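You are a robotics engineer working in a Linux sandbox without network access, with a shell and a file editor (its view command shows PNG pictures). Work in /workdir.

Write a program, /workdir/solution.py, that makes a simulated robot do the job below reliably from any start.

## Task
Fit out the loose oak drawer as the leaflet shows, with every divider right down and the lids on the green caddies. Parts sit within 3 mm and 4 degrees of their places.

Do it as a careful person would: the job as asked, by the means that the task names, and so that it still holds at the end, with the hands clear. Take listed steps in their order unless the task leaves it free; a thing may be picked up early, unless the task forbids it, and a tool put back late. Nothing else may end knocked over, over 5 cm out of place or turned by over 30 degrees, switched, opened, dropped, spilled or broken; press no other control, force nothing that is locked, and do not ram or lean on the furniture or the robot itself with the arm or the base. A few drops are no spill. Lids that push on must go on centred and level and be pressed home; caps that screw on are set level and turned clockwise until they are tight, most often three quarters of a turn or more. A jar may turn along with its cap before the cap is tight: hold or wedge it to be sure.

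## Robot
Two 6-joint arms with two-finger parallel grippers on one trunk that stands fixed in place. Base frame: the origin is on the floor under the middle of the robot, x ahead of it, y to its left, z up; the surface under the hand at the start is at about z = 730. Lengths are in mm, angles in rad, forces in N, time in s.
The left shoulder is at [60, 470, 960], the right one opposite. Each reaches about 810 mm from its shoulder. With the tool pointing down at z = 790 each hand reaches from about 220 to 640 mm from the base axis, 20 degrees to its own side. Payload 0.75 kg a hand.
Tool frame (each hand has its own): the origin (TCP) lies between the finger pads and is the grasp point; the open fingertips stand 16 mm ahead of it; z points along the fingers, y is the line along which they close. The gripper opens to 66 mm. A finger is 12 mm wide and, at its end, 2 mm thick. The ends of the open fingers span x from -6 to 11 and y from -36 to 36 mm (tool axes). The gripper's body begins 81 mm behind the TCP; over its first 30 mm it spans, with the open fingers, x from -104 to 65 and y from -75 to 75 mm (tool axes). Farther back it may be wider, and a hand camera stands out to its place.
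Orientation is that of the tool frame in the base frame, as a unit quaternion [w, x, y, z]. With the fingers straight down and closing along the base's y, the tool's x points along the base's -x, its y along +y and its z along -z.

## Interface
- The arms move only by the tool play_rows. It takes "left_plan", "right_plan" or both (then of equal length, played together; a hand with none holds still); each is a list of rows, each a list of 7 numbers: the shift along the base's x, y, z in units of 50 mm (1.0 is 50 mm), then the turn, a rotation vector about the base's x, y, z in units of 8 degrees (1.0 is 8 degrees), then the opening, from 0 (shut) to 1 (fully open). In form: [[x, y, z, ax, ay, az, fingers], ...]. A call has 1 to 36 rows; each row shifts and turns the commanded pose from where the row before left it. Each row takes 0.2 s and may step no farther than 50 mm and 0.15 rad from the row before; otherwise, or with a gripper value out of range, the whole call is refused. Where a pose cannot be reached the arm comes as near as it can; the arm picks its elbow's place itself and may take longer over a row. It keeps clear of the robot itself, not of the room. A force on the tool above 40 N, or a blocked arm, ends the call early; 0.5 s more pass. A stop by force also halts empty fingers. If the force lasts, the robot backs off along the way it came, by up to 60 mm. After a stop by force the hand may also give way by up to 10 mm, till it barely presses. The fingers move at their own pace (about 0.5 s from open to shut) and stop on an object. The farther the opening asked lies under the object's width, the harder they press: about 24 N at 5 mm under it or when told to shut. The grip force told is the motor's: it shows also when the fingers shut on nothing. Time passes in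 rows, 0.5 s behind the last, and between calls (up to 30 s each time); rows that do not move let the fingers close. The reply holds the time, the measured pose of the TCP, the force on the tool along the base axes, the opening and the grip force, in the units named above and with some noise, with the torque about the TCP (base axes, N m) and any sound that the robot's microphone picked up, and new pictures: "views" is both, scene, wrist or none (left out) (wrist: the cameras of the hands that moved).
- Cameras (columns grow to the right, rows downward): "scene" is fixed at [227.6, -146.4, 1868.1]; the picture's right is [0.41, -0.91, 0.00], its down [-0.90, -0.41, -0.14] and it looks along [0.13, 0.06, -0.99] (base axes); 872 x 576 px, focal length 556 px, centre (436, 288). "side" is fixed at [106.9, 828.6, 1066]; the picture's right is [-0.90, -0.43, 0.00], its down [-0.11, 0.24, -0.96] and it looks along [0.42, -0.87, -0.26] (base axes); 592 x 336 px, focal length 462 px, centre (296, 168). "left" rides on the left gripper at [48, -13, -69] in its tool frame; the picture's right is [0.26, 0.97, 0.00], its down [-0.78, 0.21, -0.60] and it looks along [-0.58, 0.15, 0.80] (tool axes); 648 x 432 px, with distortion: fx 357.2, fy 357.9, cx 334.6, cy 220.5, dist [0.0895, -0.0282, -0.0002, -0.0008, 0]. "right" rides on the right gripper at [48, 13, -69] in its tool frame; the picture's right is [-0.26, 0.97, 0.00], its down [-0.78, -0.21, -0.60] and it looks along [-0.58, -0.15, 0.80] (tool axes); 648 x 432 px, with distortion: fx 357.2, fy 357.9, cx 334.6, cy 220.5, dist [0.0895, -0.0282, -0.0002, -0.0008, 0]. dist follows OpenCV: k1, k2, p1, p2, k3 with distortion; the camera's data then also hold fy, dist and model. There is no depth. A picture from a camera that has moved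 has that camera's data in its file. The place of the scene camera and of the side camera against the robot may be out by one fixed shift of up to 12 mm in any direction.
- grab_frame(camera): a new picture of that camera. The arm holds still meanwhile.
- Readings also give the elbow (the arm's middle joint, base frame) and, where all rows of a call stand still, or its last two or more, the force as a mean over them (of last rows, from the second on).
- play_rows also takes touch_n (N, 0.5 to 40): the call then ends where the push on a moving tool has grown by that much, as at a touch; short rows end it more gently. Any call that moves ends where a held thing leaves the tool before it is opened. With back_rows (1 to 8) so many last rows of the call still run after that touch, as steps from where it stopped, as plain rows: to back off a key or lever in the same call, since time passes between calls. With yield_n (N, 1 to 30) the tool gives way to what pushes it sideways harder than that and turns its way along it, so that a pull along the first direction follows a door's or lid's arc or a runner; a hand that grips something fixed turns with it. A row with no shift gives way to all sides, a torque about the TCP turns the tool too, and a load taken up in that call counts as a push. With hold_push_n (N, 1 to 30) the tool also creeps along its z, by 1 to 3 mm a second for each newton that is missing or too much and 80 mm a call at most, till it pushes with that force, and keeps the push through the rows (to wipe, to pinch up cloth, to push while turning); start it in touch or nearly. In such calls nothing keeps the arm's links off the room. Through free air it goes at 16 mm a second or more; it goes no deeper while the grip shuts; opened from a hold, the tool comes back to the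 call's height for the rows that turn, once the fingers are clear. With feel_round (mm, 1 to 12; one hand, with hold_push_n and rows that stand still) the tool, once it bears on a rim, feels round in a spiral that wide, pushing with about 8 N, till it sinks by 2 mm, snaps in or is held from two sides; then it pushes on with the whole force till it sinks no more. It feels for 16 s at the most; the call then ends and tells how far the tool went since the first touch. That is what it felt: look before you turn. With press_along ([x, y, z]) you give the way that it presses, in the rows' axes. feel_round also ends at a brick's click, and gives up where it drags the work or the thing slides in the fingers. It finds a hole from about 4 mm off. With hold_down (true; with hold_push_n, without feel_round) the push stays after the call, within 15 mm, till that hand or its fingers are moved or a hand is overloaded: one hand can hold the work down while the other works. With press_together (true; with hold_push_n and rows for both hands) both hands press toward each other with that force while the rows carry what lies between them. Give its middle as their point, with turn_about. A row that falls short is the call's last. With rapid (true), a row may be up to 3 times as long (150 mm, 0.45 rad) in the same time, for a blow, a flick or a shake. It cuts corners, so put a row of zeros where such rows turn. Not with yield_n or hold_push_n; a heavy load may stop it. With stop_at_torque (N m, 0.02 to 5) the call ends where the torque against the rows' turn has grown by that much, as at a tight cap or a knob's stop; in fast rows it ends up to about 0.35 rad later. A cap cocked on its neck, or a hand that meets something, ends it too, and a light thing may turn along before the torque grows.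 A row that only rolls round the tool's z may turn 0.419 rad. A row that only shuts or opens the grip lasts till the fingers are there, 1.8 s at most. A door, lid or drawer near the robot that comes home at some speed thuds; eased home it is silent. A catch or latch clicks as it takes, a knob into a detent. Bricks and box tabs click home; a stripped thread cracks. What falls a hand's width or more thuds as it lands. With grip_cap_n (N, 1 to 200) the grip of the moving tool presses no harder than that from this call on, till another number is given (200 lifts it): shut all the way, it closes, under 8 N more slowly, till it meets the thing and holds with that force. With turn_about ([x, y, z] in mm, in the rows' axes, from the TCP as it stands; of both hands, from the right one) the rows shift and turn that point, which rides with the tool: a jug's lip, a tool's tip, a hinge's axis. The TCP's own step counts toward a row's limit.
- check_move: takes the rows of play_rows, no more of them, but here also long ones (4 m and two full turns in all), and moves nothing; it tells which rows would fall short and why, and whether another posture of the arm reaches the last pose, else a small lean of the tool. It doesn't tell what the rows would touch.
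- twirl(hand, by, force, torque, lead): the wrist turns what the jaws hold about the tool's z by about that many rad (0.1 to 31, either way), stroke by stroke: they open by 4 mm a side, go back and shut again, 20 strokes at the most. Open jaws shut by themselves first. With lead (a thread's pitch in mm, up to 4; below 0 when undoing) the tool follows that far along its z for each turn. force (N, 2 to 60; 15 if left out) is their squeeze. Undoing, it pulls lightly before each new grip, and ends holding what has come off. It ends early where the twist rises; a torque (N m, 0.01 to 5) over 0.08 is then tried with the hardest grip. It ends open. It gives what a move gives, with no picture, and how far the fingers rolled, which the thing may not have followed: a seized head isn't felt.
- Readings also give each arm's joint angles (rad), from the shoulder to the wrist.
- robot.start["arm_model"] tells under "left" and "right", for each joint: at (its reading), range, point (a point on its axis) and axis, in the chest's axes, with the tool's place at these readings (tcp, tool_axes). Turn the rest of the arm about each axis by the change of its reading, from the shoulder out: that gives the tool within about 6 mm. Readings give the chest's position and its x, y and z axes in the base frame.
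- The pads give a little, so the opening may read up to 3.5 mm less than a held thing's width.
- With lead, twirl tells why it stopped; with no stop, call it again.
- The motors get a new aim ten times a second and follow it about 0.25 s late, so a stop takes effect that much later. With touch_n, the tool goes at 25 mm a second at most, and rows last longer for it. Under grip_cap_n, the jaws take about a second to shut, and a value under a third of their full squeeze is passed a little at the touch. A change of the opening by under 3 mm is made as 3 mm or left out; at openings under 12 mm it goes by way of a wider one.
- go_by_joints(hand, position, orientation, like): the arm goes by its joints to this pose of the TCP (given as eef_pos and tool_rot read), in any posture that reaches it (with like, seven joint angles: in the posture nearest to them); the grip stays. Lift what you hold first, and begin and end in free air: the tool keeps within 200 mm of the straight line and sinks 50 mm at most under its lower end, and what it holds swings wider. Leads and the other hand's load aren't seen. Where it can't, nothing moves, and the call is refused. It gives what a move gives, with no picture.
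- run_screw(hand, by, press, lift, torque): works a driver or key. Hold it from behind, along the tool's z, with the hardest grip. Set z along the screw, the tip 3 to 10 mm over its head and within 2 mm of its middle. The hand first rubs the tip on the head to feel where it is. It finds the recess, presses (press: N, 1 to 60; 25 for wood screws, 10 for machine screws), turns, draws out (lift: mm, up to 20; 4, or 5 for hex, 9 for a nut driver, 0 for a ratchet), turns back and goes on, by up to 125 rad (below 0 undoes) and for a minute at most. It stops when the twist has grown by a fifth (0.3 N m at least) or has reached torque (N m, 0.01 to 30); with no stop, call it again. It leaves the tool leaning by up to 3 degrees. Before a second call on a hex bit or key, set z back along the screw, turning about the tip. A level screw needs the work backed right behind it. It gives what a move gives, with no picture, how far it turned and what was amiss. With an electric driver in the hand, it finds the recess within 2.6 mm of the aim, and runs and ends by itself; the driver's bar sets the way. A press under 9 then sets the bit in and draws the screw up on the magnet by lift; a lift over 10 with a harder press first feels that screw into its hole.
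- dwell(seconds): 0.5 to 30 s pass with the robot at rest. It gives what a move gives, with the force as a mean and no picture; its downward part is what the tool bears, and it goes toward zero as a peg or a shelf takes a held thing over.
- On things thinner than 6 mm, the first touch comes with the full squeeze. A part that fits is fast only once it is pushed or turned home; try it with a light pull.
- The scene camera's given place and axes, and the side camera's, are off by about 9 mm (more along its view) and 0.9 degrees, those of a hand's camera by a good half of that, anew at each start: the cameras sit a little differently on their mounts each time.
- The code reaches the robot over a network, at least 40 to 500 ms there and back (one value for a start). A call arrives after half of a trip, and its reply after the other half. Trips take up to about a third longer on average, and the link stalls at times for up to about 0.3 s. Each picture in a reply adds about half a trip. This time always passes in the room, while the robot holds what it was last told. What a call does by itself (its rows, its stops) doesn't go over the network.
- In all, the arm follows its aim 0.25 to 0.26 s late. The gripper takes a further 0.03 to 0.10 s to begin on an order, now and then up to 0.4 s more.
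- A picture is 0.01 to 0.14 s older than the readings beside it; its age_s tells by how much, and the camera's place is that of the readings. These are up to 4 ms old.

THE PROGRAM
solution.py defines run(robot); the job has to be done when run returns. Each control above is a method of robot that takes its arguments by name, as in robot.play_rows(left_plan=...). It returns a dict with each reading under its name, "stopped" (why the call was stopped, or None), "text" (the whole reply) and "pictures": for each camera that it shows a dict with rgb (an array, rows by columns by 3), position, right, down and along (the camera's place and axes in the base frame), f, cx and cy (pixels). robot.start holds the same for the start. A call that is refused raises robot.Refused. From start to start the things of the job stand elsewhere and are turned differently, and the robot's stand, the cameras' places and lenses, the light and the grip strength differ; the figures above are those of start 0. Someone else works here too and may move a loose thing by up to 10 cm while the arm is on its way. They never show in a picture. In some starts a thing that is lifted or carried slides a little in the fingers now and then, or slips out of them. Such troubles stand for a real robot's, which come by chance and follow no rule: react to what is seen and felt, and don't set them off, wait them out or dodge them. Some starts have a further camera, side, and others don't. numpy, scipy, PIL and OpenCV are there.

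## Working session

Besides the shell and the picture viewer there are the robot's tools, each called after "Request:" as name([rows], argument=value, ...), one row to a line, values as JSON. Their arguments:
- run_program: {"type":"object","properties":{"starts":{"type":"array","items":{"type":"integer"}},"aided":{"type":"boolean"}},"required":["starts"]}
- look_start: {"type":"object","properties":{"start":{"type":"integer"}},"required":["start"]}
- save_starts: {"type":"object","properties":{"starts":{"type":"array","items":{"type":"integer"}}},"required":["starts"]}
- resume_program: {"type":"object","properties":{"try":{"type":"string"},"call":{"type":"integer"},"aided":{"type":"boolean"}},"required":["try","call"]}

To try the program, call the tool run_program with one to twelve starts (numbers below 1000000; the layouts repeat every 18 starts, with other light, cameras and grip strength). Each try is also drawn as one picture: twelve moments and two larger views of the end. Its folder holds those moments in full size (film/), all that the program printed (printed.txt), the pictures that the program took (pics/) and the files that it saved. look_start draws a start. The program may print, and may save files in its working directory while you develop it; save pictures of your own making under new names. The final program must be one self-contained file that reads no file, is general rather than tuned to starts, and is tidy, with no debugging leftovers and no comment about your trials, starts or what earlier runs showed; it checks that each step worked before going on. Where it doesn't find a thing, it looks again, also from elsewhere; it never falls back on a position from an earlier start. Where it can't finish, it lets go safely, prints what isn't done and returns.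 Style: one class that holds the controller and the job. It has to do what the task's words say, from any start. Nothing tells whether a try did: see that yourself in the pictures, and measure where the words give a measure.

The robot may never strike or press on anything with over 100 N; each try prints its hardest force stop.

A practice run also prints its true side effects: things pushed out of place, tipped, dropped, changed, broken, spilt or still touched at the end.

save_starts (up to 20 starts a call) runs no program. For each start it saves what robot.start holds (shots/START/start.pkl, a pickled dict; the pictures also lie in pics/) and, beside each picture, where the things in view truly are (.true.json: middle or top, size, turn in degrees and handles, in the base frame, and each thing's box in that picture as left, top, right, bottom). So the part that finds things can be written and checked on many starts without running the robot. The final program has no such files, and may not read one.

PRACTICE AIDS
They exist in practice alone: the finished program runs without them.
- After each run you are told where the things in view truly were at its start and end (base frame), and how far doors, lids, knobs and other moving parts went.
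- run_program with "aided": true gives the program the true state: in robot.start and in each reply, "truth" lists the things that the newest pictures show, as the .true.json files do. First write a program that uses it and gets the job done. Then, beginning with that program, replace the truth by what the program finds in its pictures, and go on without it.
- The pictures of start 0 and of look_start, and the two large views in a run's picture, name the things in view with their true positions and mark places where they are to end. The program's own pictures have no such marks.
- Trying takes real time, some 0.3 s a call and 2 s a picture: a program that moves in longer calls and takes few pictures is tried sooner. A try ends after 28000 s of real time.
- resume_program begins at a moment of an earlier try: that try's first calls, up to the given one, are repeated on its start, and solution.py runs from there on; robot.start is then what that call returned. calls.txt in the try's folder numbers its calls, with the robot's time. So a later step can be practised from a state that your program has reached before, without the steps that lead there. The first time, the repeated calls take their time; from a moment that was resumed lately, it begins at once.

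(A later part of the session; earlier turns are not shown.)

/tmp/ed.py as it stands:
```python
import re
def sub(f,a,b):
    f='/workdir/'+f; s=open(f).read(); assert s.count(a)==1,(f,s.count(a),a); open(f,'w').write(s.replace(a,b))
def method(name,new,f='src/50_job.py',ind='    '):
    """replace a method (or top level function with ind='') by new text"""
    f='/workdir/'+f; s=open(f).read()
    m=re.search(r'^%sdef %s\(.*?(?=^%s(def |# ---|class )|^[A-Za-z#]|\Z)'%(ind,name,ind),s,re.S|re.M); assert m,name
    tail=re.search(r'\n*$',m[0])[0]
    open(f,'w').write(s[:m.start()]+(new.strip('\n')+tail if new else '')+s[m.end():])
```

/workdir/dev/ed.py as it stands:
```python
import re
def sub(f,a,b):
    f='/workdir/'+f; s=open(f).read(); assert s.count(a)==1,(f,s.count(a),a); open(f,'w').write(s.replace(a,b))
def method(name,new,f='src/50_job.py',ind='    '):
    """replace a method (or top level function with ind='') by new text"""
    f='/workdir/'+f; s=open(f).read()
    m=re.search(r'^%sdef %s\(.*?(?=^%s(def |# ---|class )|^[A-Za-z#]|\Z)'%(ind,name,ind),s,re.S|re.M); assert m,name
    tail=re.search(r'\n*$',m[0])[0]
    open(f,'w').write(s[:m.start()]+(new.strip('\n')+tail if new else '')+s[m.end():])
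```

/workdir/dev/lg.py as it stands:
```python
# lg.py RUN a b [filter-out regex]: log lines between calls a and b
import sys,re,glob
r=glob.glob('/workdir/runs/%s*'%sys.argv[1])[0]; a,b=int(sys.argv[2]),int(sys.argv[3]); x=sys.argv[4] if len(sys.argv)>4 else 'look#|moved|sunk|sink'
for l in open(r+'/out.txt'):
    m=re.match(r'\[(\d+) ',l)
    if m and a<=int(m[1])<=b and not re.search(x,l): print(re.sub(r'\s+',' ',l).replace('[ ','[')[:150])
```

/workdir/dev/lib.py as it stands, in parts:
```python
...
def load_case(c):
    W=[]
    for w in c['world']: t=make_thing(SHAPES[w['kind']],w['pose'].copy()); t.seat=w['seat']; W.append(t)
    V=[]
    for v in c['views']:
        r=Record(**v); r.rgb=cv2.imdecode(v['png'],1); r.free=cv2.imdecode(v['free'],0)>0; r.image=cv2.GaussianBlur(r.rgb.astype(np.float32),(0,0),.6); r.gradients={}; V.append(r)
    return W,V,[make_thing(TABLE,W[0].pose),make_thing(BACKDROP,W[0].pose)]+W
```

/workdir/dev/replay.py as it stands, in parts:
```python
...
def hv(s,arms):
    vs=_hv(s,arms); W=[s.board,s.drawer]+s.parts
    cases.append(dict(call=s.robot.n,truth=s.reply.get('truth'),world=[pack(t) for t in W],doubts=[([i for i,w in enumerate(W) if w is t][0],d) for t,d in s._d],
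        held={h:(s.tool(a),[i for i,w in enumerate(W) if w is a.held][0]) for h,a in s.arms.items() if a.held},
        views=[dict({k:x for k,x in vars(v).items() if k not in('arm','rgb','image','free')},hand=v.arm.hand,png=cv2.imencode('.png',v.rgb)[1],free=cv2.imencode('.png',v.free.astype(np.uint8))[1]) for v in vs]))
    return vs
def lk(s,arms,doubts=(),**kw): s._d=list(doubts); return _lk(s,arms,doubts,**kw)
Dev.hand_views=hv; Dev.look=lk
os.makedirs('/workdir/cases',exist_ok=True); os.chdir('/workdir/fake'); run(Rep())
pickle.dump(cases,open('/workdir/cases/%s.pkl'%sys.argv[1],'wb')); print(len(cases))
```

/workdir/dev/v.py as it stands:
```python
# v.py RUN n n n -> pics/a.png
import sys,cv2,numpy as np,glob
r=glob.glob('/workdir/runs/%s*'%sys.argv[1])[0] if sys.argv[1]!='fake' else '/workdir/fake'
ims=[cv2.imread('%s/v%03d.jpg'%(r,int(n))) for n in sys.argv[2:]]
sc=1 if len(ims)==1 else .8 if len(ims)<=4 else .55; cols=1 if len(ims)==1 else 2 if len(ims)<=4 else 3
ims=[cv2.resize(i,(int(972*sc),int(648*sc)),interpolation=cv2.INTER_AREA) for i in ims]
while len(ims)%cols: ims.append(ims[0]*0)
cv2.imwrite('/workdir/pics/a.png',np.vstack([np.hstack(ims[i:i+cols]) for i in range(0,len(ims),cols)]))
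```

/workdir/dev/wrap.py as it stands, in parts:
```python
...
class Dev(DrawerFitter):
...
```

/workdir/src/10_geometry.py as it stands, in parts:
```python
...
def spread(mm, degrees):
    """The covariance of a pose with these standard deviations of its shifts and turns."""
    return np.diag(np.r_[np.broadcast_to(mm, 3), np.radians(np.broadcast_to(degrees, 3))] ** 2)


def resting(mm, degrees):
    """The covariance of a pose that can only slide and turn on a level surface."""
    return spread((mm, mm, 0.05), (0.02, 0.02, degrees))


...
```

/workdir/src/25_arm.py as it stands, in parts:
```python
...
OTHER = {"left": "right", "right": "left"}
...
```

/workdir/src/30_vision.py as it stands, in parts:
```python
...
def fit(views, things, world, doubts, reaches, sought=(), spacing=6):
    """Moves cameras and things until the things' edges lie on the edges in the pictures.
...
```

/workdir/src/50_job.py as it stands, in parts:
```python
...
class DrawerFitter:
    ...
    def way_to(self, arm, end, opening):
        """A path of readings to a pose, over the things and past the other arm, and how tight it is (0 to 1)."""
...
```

```bash
cd /workdir; for s in 0 3 6 7; do echo == $s; grep -E "wall|PLAN|DONE|hold|end" runs/021_start$s/out.txt | grep -v "look#\|walnut caddy [0-9]\|PUT" | sed 's/  */ /g' | cut -c1-130; done; python3 dev/lg.py 021_start0 140 175 'look#|moved'; python3 - <<'E'
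import pickle,re
for s in (0,3,6,7):
    st,c=pickle.load(open(f'/workdir/runs/021_start{s}/calls.pkl','rb'))
    for i,(n,k,q) in enumerate(c):
        for l in q['text'].split('\n'):
            if not re.match(r'(time|left_|right_|chest|stops so|left joints|right joints)',l): print(s,i+1,l[:150])
E
```

```text
== 0
[20 t65] wall 1
[20 t65] PLAN green caddy [ 97.5 -106.5] cost 0.6 slide 0 (('right', 148),) [ 355. -452. 768.] lean 12 cpu 0.5
[48 t131] DONE green caddy est [ 0.1 3.5 -0.2 -0.4 -0.3 -0.2] TRUE [0.5 3. 0. ] yaw 0.0 tilt 0.0
[48 t131] PLAN green caddy [ -97.5 -106.5] cost 0.4 slide 0 (('right', 144),) [ 324. -367. 768.] lean 0 cpu 0.5
[76 t198] DONE green caddy est [ 9.8 0.2 -0.5 -0.3 0.1 0.7] TRUE [9.5 0. 0. ] yaw 1.0 tilt 0.0
[76 t198] PLAN walnut caddy [ 32.5 -106.5] cost 0.5 slide 0 (('right', 144),) [ 352. -531. 768.] lean 0 cpu 0.7
[106 t267] DONE walnut caddy est [-0.2 -0.4 -0.6 0. -0. -0. ] TRUE [ 0.5 -1. 0. ] yaw 0.0 tilt 0.0
[106 t267] PLAN walnut caddy [ -32.5 -106.5] cost 0.5 slide 0 (('right', 144),) [ 421. -309. 768.] lean 0 cpu 0.5
[136 t335] DONE walnut caddy est [-0.5 0.5 -0. 0. -0. 0.1] TRUE [-0.5 0. 0. ] yaw 0.0 tilt 0.0
[136 t335] PLAN lid [ 97.6 -103. ] cost 0.2 slide 0 (('right', 146),) [ 430. -498. 746.5] lean 12 cpu 1.0
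[160 t388] DONE lid est [ 1.3 -0. 0.3 -0. 0.1 -0.1] TRUE [1.4 1.5 0.5] yaw 0.2 tilt 0.0
[160 t388] PLAN lid [ -87.7 -106.3] cost 0.0 slide 0 (('right', 144),) [ 545. -475. 746.5] lean 0 cpu 0.8
[198 t473] DONE lid est [-0.9 4.1 0.7 -0. 0.1 1. ] TRUE [-0.3 3.8 0.5] yaw 1.3 tilt 0.0
[200 t487] end, real 603 s, cpu 40 s
== 3
[24 t74] wall 1
[24 t74] PLAN green caddy [ 97.5 -106.5] cost 0.8 slide 0 (('right', 148),) [ 355. -265. 768.] lean 12 cpu 0.6
[51 t137] DONE green caddy est [ 0.7 0.7 -0.2 0. 0. -0.2] TRUE [1.5 0. 0. ] yaw 0.0 tilt 0.0
[51 t137] PLAN green caddy [ -97.5 -106.5] cost 0.5 slide 0 (('right', 144),) [ 352. -490. 768.] lean 0 cpu 0.5
[81 t214] DONE green caddy est [-0.2 -1. -0.1 0.2 -0. 0.2] TRUE [-0.5 -1. 0. ] yaw 0.0 tilt 0.0
[81 t214] PLAN walnut caddy [ 32.5 -106.5] cost 0.5 slide 0 (('right', 144),) [ 355. -357. 768.] lean 0 cpu 0.6
[109 t280] DONE walnut caddy est [ 0.3 -0.9 0.7 0.4 -0.1 -0.1] TRUE [0.5 0. 0. ] yaw 0.0 tilt 0.0
[109 t280] PLAN walnut caddy [ -32.5 -106.5] cost 0.4 slide 0 (('right', 144),) [ 458. -338. 768.] lean 0 cpu 0.4
[141 t352] DONE walnut caddy est [ 0.2 -1. -0. 0. 0. 0.1] TRUE [-0.5 0. 0. ] yaw 0.0 tilt 0.0
[141 t352] PLAN lid [ 98.2 -105.8] cost 0.5 slide 0 (('right', 153),) [ 439. -458. 746.5] lean 24 cpu 0.9
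[163 t403] DONE lid est [ 0.2 0.3 0.5 0. 0. -0.1] TRUE [0.8 2.3 0.5] yaw -0.8 tilt 0.0
[163 t403] PLAN lid [ -97.7 -107.5] cost 0.0 slide 0 (('right', 145),) [ 590. -402. 746.5] lean 0 cpu 0.8
[191 t469] DONE lid est [ 3.4 2.7 0.9 -0.1 0.4 0.1] TRUE [3.7 3. 0.5] yaw 0.8 tilt 0.0
[193 t483] end, real 614 s, cpu 48 s
== 6
[24 t72] wall 1
[24 t72] PLAN green caddy [ 97.5 -106.5] cost 0.9 slide 0 (('right', 156),) [ 321. -344. 768.] lean 12 cpu 0.6
[53 t129] DONE green caddy est [ 0.7 1.7 -0.1 -0.2 0.1 -0.6] TRUE [1.5 1. 0. ] yaw -1.0 tilt 0.0
[53 t129] PLAN green caddy [ -97.5 -106.5] cost 0.5 slide 0 (('right', 144),) [ 307. -246. 768.] lean 0 cpu 0.5
[85 t202] DONE green caddy est [ 1.8 0. -0.1 -0. 0.3 -0. ] TRUE [ 1.5 -1. 0. ] yaw 0.0 tilt 0.0
[85 t202] PLAN walnut caddy [ 32.5 -106.5] cost 0.5 slide 0 (('right', 144),) [ 437. -260. 768.] lean 0 cpu 0.6
[113 t265] DONE walnut caddy est [ 1.3 0.1 0.6 0.3 0.2 -0.3] TRUE [1.5 0. 0. ] yaw 0.0 tilt 0.0
[113 t265] PLAN walnut caddy [ -32.5 -106.5] cost 0.4 slide 0 (('right', 144),) [ 320. -444. 768.] lean 0 cpu 0.4
[140 t327] DONE walnut caddy est [ 1.7 -0.9 -0. -0. 0.5 -0. ] TRUE [2.5 0. 0. ] yaw 0.0 tilt 0.0
[140 t327] PLAN lid [ 98.2 -104.8] cost 0.5 slide 0 (('right', 150),) [ 416. -480. 746.5] lean 24 cpu 0.9
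[164 t369] DONE lid est [-0. -0. 0. 0. 0. -0.] TRUE [-1.2 3.3 0.5] yaw 2.6 tilt 0.0
[164 t369] PLAN lid [ -95.7 -106.5] cost -0.0 slide 0 (('right', 144),) [ 509. -430. 746.5] lean 0 cpu 0.9
[188 t423] DONE lid est [-1.8 3.6 0.4 -0.3 0.1 0.2] TRUE [-2.3 4. 0.5] yaw 0.0 tilt 0.0
[190 t437] end, real 565 s, cpu 51 s
== 7
[22 t62] wall 0
[22 t62] PLAN green caddy [ 97.5 -106.5] cost 0.8 slide 0 (('right', 39),) [ 529. -549. 768.] lean 12 cpu 0.6
[53 t121] DONE green caddy est [ 0.9 0. -0.4 -0.1 0.4 -0.1] TRUE [1.5 0. 0. ] yaw 0.0 tilt 0.0
[53 t121] PLAN green caddy [ -97.5 -106.5] cost 0.7 slide 0 (('right', 36),) [ 454. -427. 768.] lean 0 cpu 0.6
[84 t192] DONE green caddy est [-0.4 0.3 -0.2 -0.5 0. 0. ] TRUE [-0.5 0. 0. ] yaw 0.0 tilt 0.0
[84 t192] PLAN walnut caddy [ 32.5 -106.5] cost 0.6 slide 0 (('right', 36),) [ 496. -336. 768.] lean 0 cpu 0.6
[112 t255] DONE walnut caddy est [ 0.7 2.1 0. -1.1 -0. 0.3] TRUE [1.5 2. 0. ] yaw 0.0 tilt 0.0
[112 t255] PLAN walnut caddy [ -32.5 -106.5] cost 0.7 slide 0 (('right', 36),) [ 381. -305. 768.] lean 0 cpu 0.4
[141 t318] DONE walnut caddy est [-0.6 -0.7 -0.9 0.1 0.2 -0. ] TRUE [-0.5 -1. 0. ] yaw 0.0 tilt 0.0
[141 t318] PLAN lid [ 98.4 -106.5] cost 0.2 slide 0 (('right', 148),) [ 344. -504. 746.5] lean 12 cpu 0.9
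[162 t359] DONE lid est [1. 3.5 0.4 0.2 0.2 0.2] TRUE [1.6 4. 0.5] yaw 0.1 tilt 0.0
[162 t359] PLAN lid [ -97.9 -106.2] cost -0.0 slide 0 (('right', 144),) [ 545. -475. 746.5] lean 0 cpu 0.8
[189 t415] DONE lid est [ 2.6 3. 0.9 -0.2 0.1 0.1] TRUE [1.9 3.7 0.5] yaw 0.0 tilt 0.0
[191 t429] end, real 577 s, cpu 59 s
[145 t356] PUT lid right 
[148 t367] est [-1.7 0.2 35.7 -1.9 1.1 -0. ] TRUE [-1.6 -0.5 35.5] yaw 0.2 tilt 2.0 grip [-0.2 -0.2 -1.3 0.1 -0.3 -0.3] 
[151 t372] est [-0.2 0.3 15. 0.2 -0. -0.6] TRUE [0.4 -0.5 15.5] yaw -0.8 tilt 0.0 grip [-0.3 -0.4 -1.2 0.2 -0.3 -0.2] 
[154 t376] sink [10. -12. 2.] from [1.3 1.6 10.2 0.4 -0.3 0.1] 
[155 t380] sunk to [1.8 1.7 0.4 0.4 -1.1 -0.2] cmd err [1.3 1.6 12.3 0.4 -1.1 -0.2] 
[156 t381] est [1.4 1.7 1.1 0.5 -0.8 -0.3] TRUE [1.4 1.5 0.5] yaw 0.2 tilt 0.0 grip [-0.3 -0.4 -1.2 0.2 -0.3 -0.2] 
[160 t388] DONE lid est [1.3 -0. 0.3 -0. 0.1 -0.1] TRUE [1.4 1.5 0.5] yaw 0.2 tilt 0.0 
[160 t388] PLAN lid [-87.7 -106.3] cost 0.0 slide 0 (('right', 144),) [545. -475. 746.5] lean 0 cpu 0.8 
[171 t411] PUT lid right 
[174 t425] est [2.3 2.2 46.4 0.4 0.1 2.5] TRUE [2.7 1.8 46.5] yaw 2.3 tilt 0.0 grip [0.1 -0.3 -0.9 0.1 -0.7 -3. ] 
```

```bash
cd /workdir; python3 dev/lg.py 021_start0 174 198 'look#|moved'; python3 dev/lg.py 021_start7 150 162 'look#|moved';  python3 dev/lg.py 021_start6 150 165 'look#'; python3 dev/lg.py 021_start0 60 76 'look#|moved'
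```

```text
[174 t425] est [2.3 2.2 46.4 0.4 0.1 2.5] TRUE [2.7 1.8 46.5] yaw 2.3 tilt 0.0 grip [0.1 -0.3 -0.9 0.1 -0.7 -3. ] 
[177 t430] est [-0.2 1.7 14.3 1.2 0.1 0.5] TRUE [-0.3 1.8 15.5] yaw 0.3 tilt 1.0 grip [-0. -0.4 -0.3 0.1 -1.6 -3. ] 
[180 t435] sink [10. -12. 2.] from [-0. 0.2 10.1 0.1 0.1 0.3] 
[181 t439] sunk to [3.4 2.5 2.4 0.6 -1. -0.1] cmd err [3. 2.3 14.5 0.6 -1. -0.1] 
[182 t440] est [4.2 3. 4. 0.7 -1.2 1.2] TRUE [3.7 2.8 6.5] yaw 2.3 tilt 5.0 grip [-0. -0.4 -0.3 0.1 -1.6 -3. ] 
[184 t444] est [1.9 1. 16.8 0.3 -0.3 1.3] TRUE [1.7 0.8 19.5] yaw 2.3 tilt 4.0 grip [0. -1. -1.8 0.2 -1.6 -4.5] 
[187 t449] sink [8.9 -12. 2.7] from [-0.2 -0.1 9.4 0.1 0. 0.4] 
[188 t452] sunk to [7.5 2.6 3.6 1. -1.8 -0.5] cmd err [6.8 2.2 15.6 1. -1.8 -0.5] 
[189 t453] est [7.6 3.1 4.9 0.6 -2. 0.7] TRUE [6.7 1.8 6.5] yaw 0.3 tilt 5.0 grip [0. -1. -1.8 0.2 -1.6 -4.5] 
[191 t457] est [1.3 0.4 15.8 0. -0.2 -0. ] TRUE [1.7 -0.2 18.5] yaw 1.3 tilt 4.0 grip [0.1 -1. -1.8 0.2 -1.6 -4.5] 
[192 t459] sink [10.1 -12. 3.4] from [0.6 -0. 11.5 -0.1 -0.1 0.3] 
[193 t464] sunk to [-0.6 3.5 -2.5 0.8 -0.3 0.1] cmd err [-0.8 3.2 9.5 0.8 -0.3 0.1] 
[194 t465] est [-0.5 3.7 -0.8 2.1 -0.3 1.2] TRUE [-1.3 2.8 0.5] yaw 1.3 tilt 0.0 grip [0.1 -1. -1.8 0.2 -1.6 -4.5] 
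[198 t473] DONE lid est [-0.9 4.1 0.7 -0. 0.1 1. ] TRUE [-0.3 3.8 0.5] yaw 1.3 tilt 0.0 
[150 t334] PUT lid right 
[152 t342] est [-3.1 -1.1 32.2 0.9 1.4 0.4] TRUE [-2.4 -1. 32.5] yaw 0.1 tilt 1.0 grip [0.3 -0. -1.1 0. 0.4 0.1] 
[155 t346] est [0.5 0.6 15.6 0.2 -0.4 0.5] TRUE [1.6 1. 16.5] yaw 0.1 tilt 0.0 grip [0.2 -0.1 -1.3 -0. 0.2 0. ] 
[156 t348] sink [10. -12. 2.] from [-0.2 -0.1 10.5 -0.2 0.2 -0. ] 
[157 t352] sunk to [2.4 3.5 -0.5 0.5 -0.8 0.1] cmd err [2. 3.3 11.5 0.5 -0.8 0.1] 
[158 t352] est [2. 3.5 -0.3 0.5 -0.8 0. ] TRUE [1.6 3. 0.5] yaw 0.1 tilt 0.0 grip [0.2 -0.1 -1.3 -0. 0.2 0. ] 
[162 t359] DONE lid est [1. 3.5 0.4 0.2 0.2 0.2] TRUE [1.6 4. 0.5] yaw 0.1 tilt 0.0 
[162 t359] PLAN lid [-97.9 -106.2] cost -0.0 slide 0 (('right', 144),) [545. -475. 746.5] lean 0 cpu 0.8 
[150 t344] PUT lid right 
[152 t350] lid 0.87/68 moved [-0.2 -0.4 1.4 -1.1 0.2 2.4] sd [0.3 0.3 0.7 0.6 1.3 0.3] 
[152 t350] est [3.7 -6. 32.2 -3.6 -1. -0.2] TRUE [2.8 -4.7 31.5] yaw -2.4 tilt 3.0 grip [0.5 0.4 -1.6 0. -0.1 -2.7] 
[155 t354] lid 0.88/24 moved [-1.2 -0.1 -0.9 0.4 0.3 -1.2] sd [0.3 0.4 0.6 0.7 1. 0.7] 
[155 t354] est [-0.8 -2.6 13.6 0.3 0.3 -1.8] TRUE [-0.2 -1.7 13.5] yaw -3.4 tilt 1.0 grip [-0.7 0.4 -1.4 -0.1 -0.4 -1.4] 
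[158 t358] sink [10. -12. 2.] from [-0.2 0.8 10.2 0.1 -0.2 -0.1] 
[159 t362] sunk to [1.5 3.9 -1.6 0.7 -0.8 0.7] cmd err [1.1 3.5 10.3 0.7 -0.8 0.7] 
[160 t363] lid 0.81/38 moved [-1.6 0. 2.6 -0.7 0.9 1.7] sd [0.2 0.3 0.6 0.6 1.4 0.4] 
[160 t363] est [-0.2 4.1 1. 0. 0.1 2.4] TRUE [0.8 4.3 1.5] yaw 2.6 tilt 2.0 grip [-1.4 0.1 -4.8 0.1 -1.4 -3.2] 
[164 t369] lid 0.47/38 moved [0. 0. 0. 0. 0. -0.] sd [0.3 0.8 0.6 0.6 0.6 0.5] 
[164 t369] DONE lid est [-0. -0. 0. 0. 0. -0.] TRUE [-1.2 3.3 0.5] yaw 2.6 tilt 0.0 
[164 t369] PLAN lid [-95.7 -106.5] cost -0.0 slide 0 (('right', 144),) [509. -430. 746.5] lean 0 cpu 0.9 
[61 t162] est [-5.6 0. 56.1 -0.3 10.2 -0.1] TRUE [0.5 0. 53. ] yaw 0.0 tilt 1.0 grip [-6.4 -0.3 2.3 0. -11.1 0. ] 
[64 t167] sink [49. 35. 2.] from [0.8 1.7 51.7 -0.2 0. 0.1] 
[65 t172] sunk to [-0.9 -0.5 34.3 -0.3 0.1 0.7] cmd err [-1.2 -0.4 -0.8 -0.3 0.1 0.7] 
[66 t173] est [-1. -0.8 34.2 -0.3 0.3 0.7] TRUE [5.5 -1. 32. ] yaw 1.0 tilt 11.0 grip [-6.4 -0.3 2.3 0. -11.1 0. ] 
[66 t173] sink [35. 21. 2.] from [-1. -0.8 34.2 -0.3 0.3 0.7] 
[67 t179] sunk to [-1.2 0.9 20.5 0.3 -0.1 0.9] cmd err [-1.7 0.7 -0.4 0.3 -0.1 0.9] 
[68 t180] est [-1.8 -0.4 19.1 -0.1 0.2 0.8] TRUE [4.5 -1. 17. ] yaw 1.0 tilt 11.0 grip [-6.4 -0.3 2.3 0. -11.1 0. ] 
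[68 t180] sink [21. 7. 2.] from [-1.8 -0.4 19.1 -0.1 0.2 0.8] 
[69 t186] sunk to [-1.6 0.4 7.1 0.1 0.1 0.7] cmd err [-1.8 0.4 0.2 0.1 0.1 0.7] 
[70 t187] est [-1.6 0.4 6.7 0.1 0.6 0.6] TRUE [4.5 0. 5. ] yaw 1.0 tilt 11.0 grip [-6.4 -0.3 2.3 0. -11.1 0. ] 
[70 t187] sink [7. -8. 0.] from [-1.6 0.4 6.7 0.1 0.6 0.6] 
[71 t190] sunk to [6.7 0.4 1.9 0.7 -1.3 0.4] cmd err [5.8 0.1 10.1 0.7 -1.3 0.4] 
[72 t191] est [8.6 0.6 0.7 0.7 -1.3 0.5] TRUE [9.5 0. 1. ] yaw 1.0 tilt 2.0 grip [-6.4 -0.3 2.3 0. -11.1 0. ] 
[76 t198] DONE green caddy est [9.8 0.2 -0.5 -0.3 0.1 0.7] TRUE [9.5 0. 0. ] yaw 1.0 tilt 0.0 
[76 t198] PLAN walnut caddy [32.5 -106.5] cost 0.5 slide 0 (('right', 144),) [352. -531. 768.] lean 0 cpu 0.7 
```

```bash
cd /workdir; python3 dev/lg.py 021_start0 55 61 'zzz'; python3 dev/v.py 021_start0 $(grep -E "^\[(5[6-9]|6[01]) .*look#" runs/021_start0/out.txt | sed 's/.*look#\([0-9]*\).*/\1/' | tail -4)
```

```text
[57 t151] PUT green caddy right 
[59 t158] look#26 left agree 0.00/0 cam [0. 0. 0. 0. 0. 0.] drawer 0.98/58 [-0.2 -0.2 -0. ] 
[59 t158] look#27 right agree 0.69/174 cam [0.4 0.1 1.2 0. -0. 0. ] drawer 0.98/58 [-0.2 -0.2 -0. ] 
[59 t158] green caddy 0.56/113 moved [-1. -0.2 -4.4 0. 0.9 -0.1] sd [0.8 0.5 0.8 0.4 0.9 0.2] 
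[59 t158] est [-0.7 -0.1 69.8 -2.1 0.7 -0.2] TRUE [-0.5 0. 68. ] yaw 0.0 tilt 2.0 grip [-1. -0. 4.3 0.1 -0.9 0. ] 
[61 t162] look#28 left agree 0.00/0 cam [0. 0. 0. 0. 0. 0.] drawer 0.94/52 [0.2 -0.2 0.1] 
[61 t162] look#29 right agree 0.71/184 cam [-0. -0.1 0. 0. -0. 0. ] drawer 0.94/52 [0.2 -0.2 0.1] 
[61 t162] green caddy 0.61/131 moved [-5.6 0.1 1.5 -0. 10.2 -0.1] sd [0.7 0.8 0.8 0.8 0.2 0.3] 
[61 t162] est [-5.6 0. 56.1 -0.3 10.2 -0.1] TRUE [0.5 0. 53. ] yaw 0.0 tilt 1.0 grip [-6.4 -0.3 2.3 0. -11.1 0. ] 
```

View /workdir/pics/a.png

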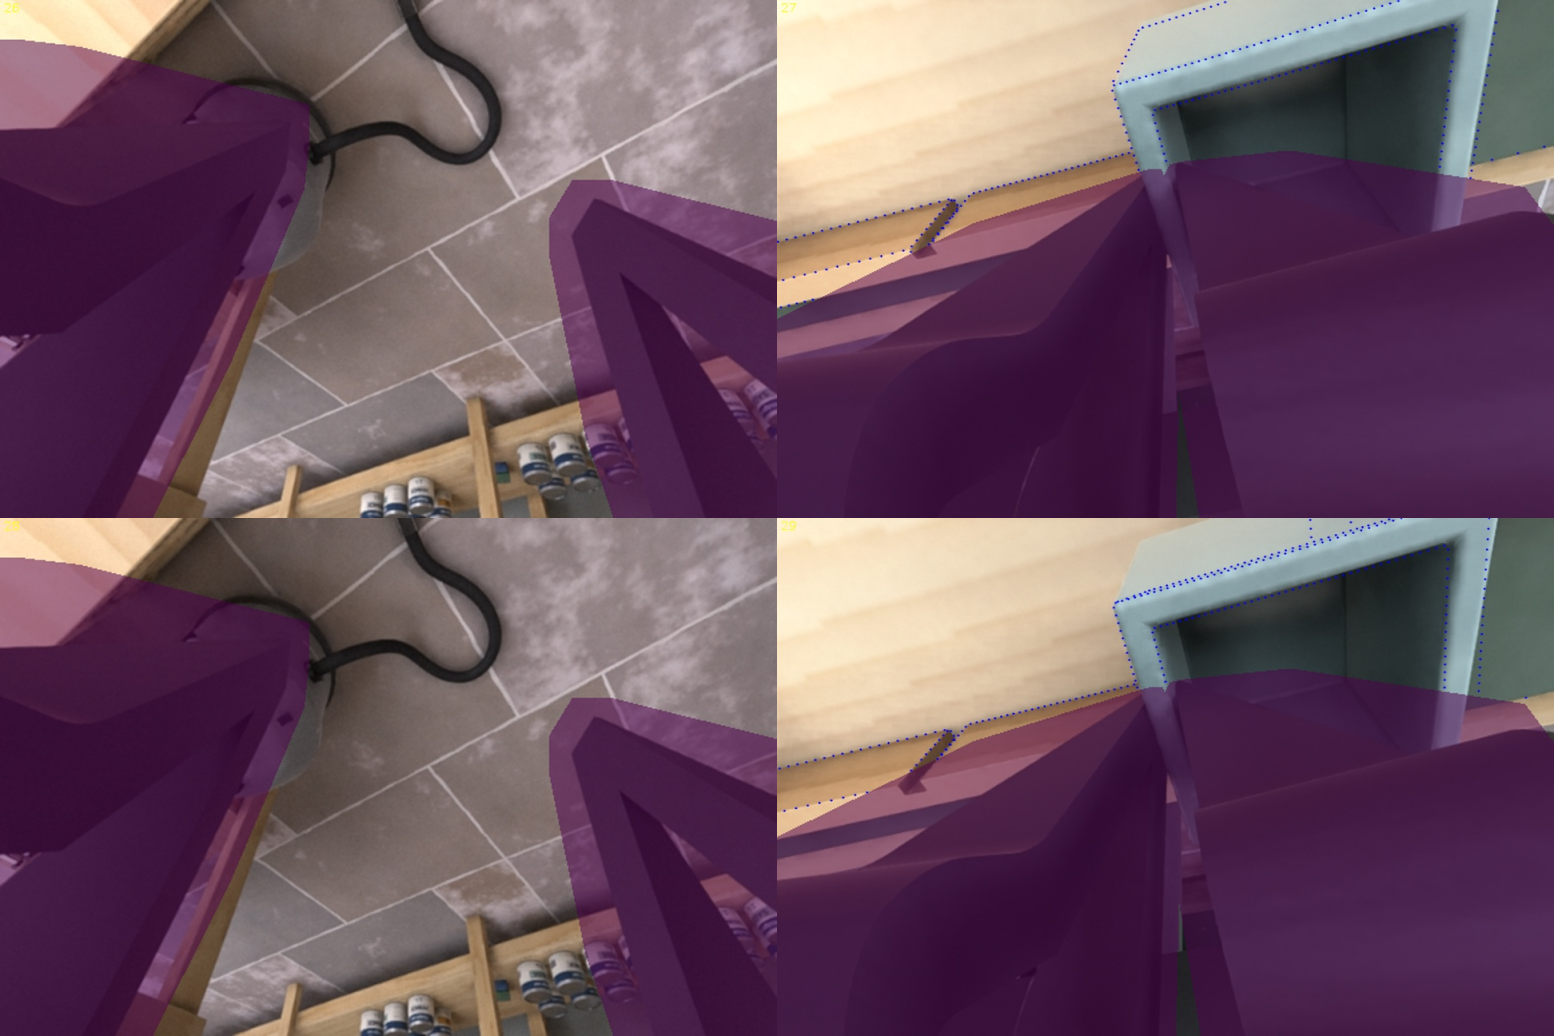

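```bash
cd /workdir; sed -i "s/^Dev.hand_views=hv; Dev.look=lk/Dev.hand_views=hv; Dev.look=lk\nif len(sys.argv)>2: exec(open(sys.argv[2]).read())/; s#os.chdir('/workdir/fake')#os.makedirs('/tmp/rp'+sys.argv[1],exist_ok=True); os.chdir('/tmp/rp'+sys.argv[1])#" dev/replay.py
cat > /tmp/hook.py <<'E'
_g=Dev.go_to_first
def g(s,arm,options):
    if s.arms[OTHER[arm.hand]].held: print(s.robot.n,len(options),[(round(w,2),t[:3,3].round(),round(s.way_to(arm,t,66)[1],2)) for w,t in options[:3]])
    return _g(s,arm,options)
Dev.go_to_first=g
E
(python3 dev/replay.py 021_start0 /tmp/hook.py; python3 dev/replay.py 021_start6 /tmp/hook.py) > /tmp/o1 & (python3 dev/replay.py 021_start7 /tmp/hook.py; python3 dev/replay.py 021_start3) > /tmp/o2; wait; cat /tmp/o1 /tmp/o2 | sed 's/np.float64//g;s/array//g' | cut -c1-200; (python3 dev/replay.py 019_start12; python3 dev/replay.py 019_start5) & python3 dev/replay.py 019_start0; wait
```

```text
Shell command timed out.
Tool interaction exceeded 880.0 seconds.
```

```bash

```

```text
(no output)
```

```bash
cd /workdir; ps aux | grep replay | head; cat /tmp/o1 /tmp/o2 | sed 's/np.float64//g;s/array//g' | cut -c1-200; ls -la cases; nproc; env | grep -i thread; tail -2 /tmp/rp*/out.txt | cut -c1-150
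```

```text
agent     4680  0.0  0.0   4320  2660 ?        S    00:31   0:00 grep replay
total 72952
drwxr-xr-x  2 agent agent     4096 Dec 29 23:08 .
drwxr-xr-x 10 agent agent     4096 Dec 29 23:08 ..
-rw-r--r--  1 agent agent 32238795 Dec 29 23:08 015_start0.pkl
-rw-r--r--  1 agent agent 42454340 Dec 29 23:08 015_start17.pkl
2tail: option used in invalid context -- 2
```

```bash
cd /workdir; for f in /tmp/rp*/out.txt; do tail -n1 $f | cut -c1-150; done; sed -i '1a import os; os.environ["OMP_NUM_THREADS"]=os.environ["OPENBLAS_NUM_THREADS"]="1"' dev/replay.py; sed -i '1i import os; os.environ["OMP_NUM_THREADS"]=os.environ["OPENBLAS_NUM_THREADS"]="1"' dev/lib.py dev/fake.py
(timeout 200 python3 -u dev/replay.py 021_start0 /tmp/hook.py > /tmp/o1 2>&1 &) ; timeout 200 python3 -u dev/replay.py 021_start6 /tmp/hook.py > /tmp/o2 2>&1; sleep 3; cat /tmp/o1 /tmp/o2 | sed 's/np.float64//g;s/array//g' | cut -c1-200
```

```text
[193 t464]   sunk to [-0.6  3.5 -2.5  0.8 -0.3  0.1] cmd err [-0.8  3.2  9.5  0.8 -0.3  0.1]
[121 t270] PUT walnut caddy right
31 0 []
58 0 []
88 0 []
117 0 []
147 0 []
172 2 [((2.3), ([ 274.,  -62., 1011.]), 0), ((2.5), ([ 329.,  -33., 1011.]), 0)]
34 0 []
66 2 [((2.07), ([ 263.,  -16., 1013.]), 0), ((2.35), ([ 223.,  -61., 1013.]), 0)]
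95 0 []
123 0 []
```

```bash
cd /workdir; uptime; ps aux --sort=-%cpu | head -4 | cut -c1-150; cat > /tmp/b.py <<'E'
exec(open('dev/lib.py').read())
import time
t=time.time(); c=pickle.load(open('cases/015_start0.pkl','rb')); print(time.time()-t)
c=[x for x in c if x['doubts'] and x['held']][3]
W,V,world=load_case(c); p=W[c['doubts'][0][0]]
import cProfile,pstats
pr=cProfile.Profile(); pr.enable()
fit(V,[W[0],W[1],p],world,[(W[1],resting(1.2,.35)),(p,spread(1,1))]+[(v,v.doubt) for v in V],(6,4,3,2,1.5,1.5),[W[1],p])
pr.disable(); pstats.Stats(pr).sort_stats('tottime').print_stats(8)
E
timeout 100 python3 /tmp/b.py | cut -c1-130 | grep -v '^$'
```

```text
 00:35:23 up  3:55,  0 users,  load average: 2.87, 3.20, 2.72
USER       PID %CPU %MEM    VSZ   RSS TTY      STAT START   TIME COMMAND
root        51  6.6  0.0      0     0 ?        S    Dec29  15:38 [kswapd0]
root         1  0.3  0.3  64708 12620 ?        S<Ll Dec29   0:49 /process_api --firecracker-init --addr 0.0.0.0:2024 --max-ws-buffer-size 32768 --bloc
0.03247427940368652
         126939 function calls (126937 primitive calls) in 0.813 seconds
   Ordered by: internal time
   List reduced from 210 to 8 due to restriction <8>
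   ncalls  tottime  percall  cumtime  percall filename:lineno(function)
       72    0.226    0.003    0.226    0.003 {built-in method numpy._core._multiarray_umath.c_einsum}
    13499    0.152    0.000    0.152    0.000 {method 'reduce' of 'numpy.ufunc' objects}
      228    0.079    0.000    0.106    0.000 /workdir/src/30_vision.py:16(project)
       84    0.072    0.001    0.184    0.002 /workdir/src/20_shapes.py:152(cast)
      120    0.065    0.001    0.073    0.001 /workdir/src/30_vision.py:34(lookup)
     1668    0.033    0.000    0.036    0.000 /workdir/src/10_geometry.py:30(place)
        9    0.033    0.004    0.033    0.004 {GaussianBlur}
```

```bash
cd /workdir; free -m | head -2; sed -i "s/('arm','rgb','image','free')/('arm','rgb','image','free','gradients')/" dev/replay.py
(for r in 021_start0 021_start6 019_start12; do timeout 200 python3 -u dev/replay.py $r; done > /tmp/o1 2>&1 &) ; for r in 021_start7 019_start0 019_start5; do timeout 200 python3 -u dev/replay.py $r; done > /tmp/o2 2>&1; sleep 10; cat /tmp/o1 /tmp/o2 | cut -c1-100; ls -la cases
```

```text
               total        used        free      shared  buff/cache   available
Mem:            3984         376        3528          13         299        3607
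55
53
52
rm was stopped: stopped in row 6 (right hand): the held thing left the tool; the commanded pose is n

77
368, in check_hold
  File "solution.py", line 1087, in check_hold
Trouble: the left hand does not hold the lane divider

30
total 233084
drwxr-xr-x  2 agent agent     4096 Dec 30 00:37 .
drwxr-xr-x 10 agent agent     4096 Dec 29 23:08 ..
-rw-r--r--  1 agent agent 32238795 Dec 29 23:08 015_start0.pkl
-rw-r--r--  1 agent agent 42454340 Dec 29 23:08 015_start17.pkl
-rw-r--r--  1 agent agent 50076346 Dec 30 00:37 019_start0.pkl
-rw-r--r--  1 agent agent 18884143 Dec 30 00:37 019_start5.pkl
-rw-r--r--  1 agent agent 32763180 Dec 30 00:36 021_start0.pkl
-rw-r--r--  1 agent agent 30867406 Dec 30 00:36 021_start6.pkl
-rw-r--r--  1 agent agent 31374085 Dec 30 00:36 021_start7.pkl
```

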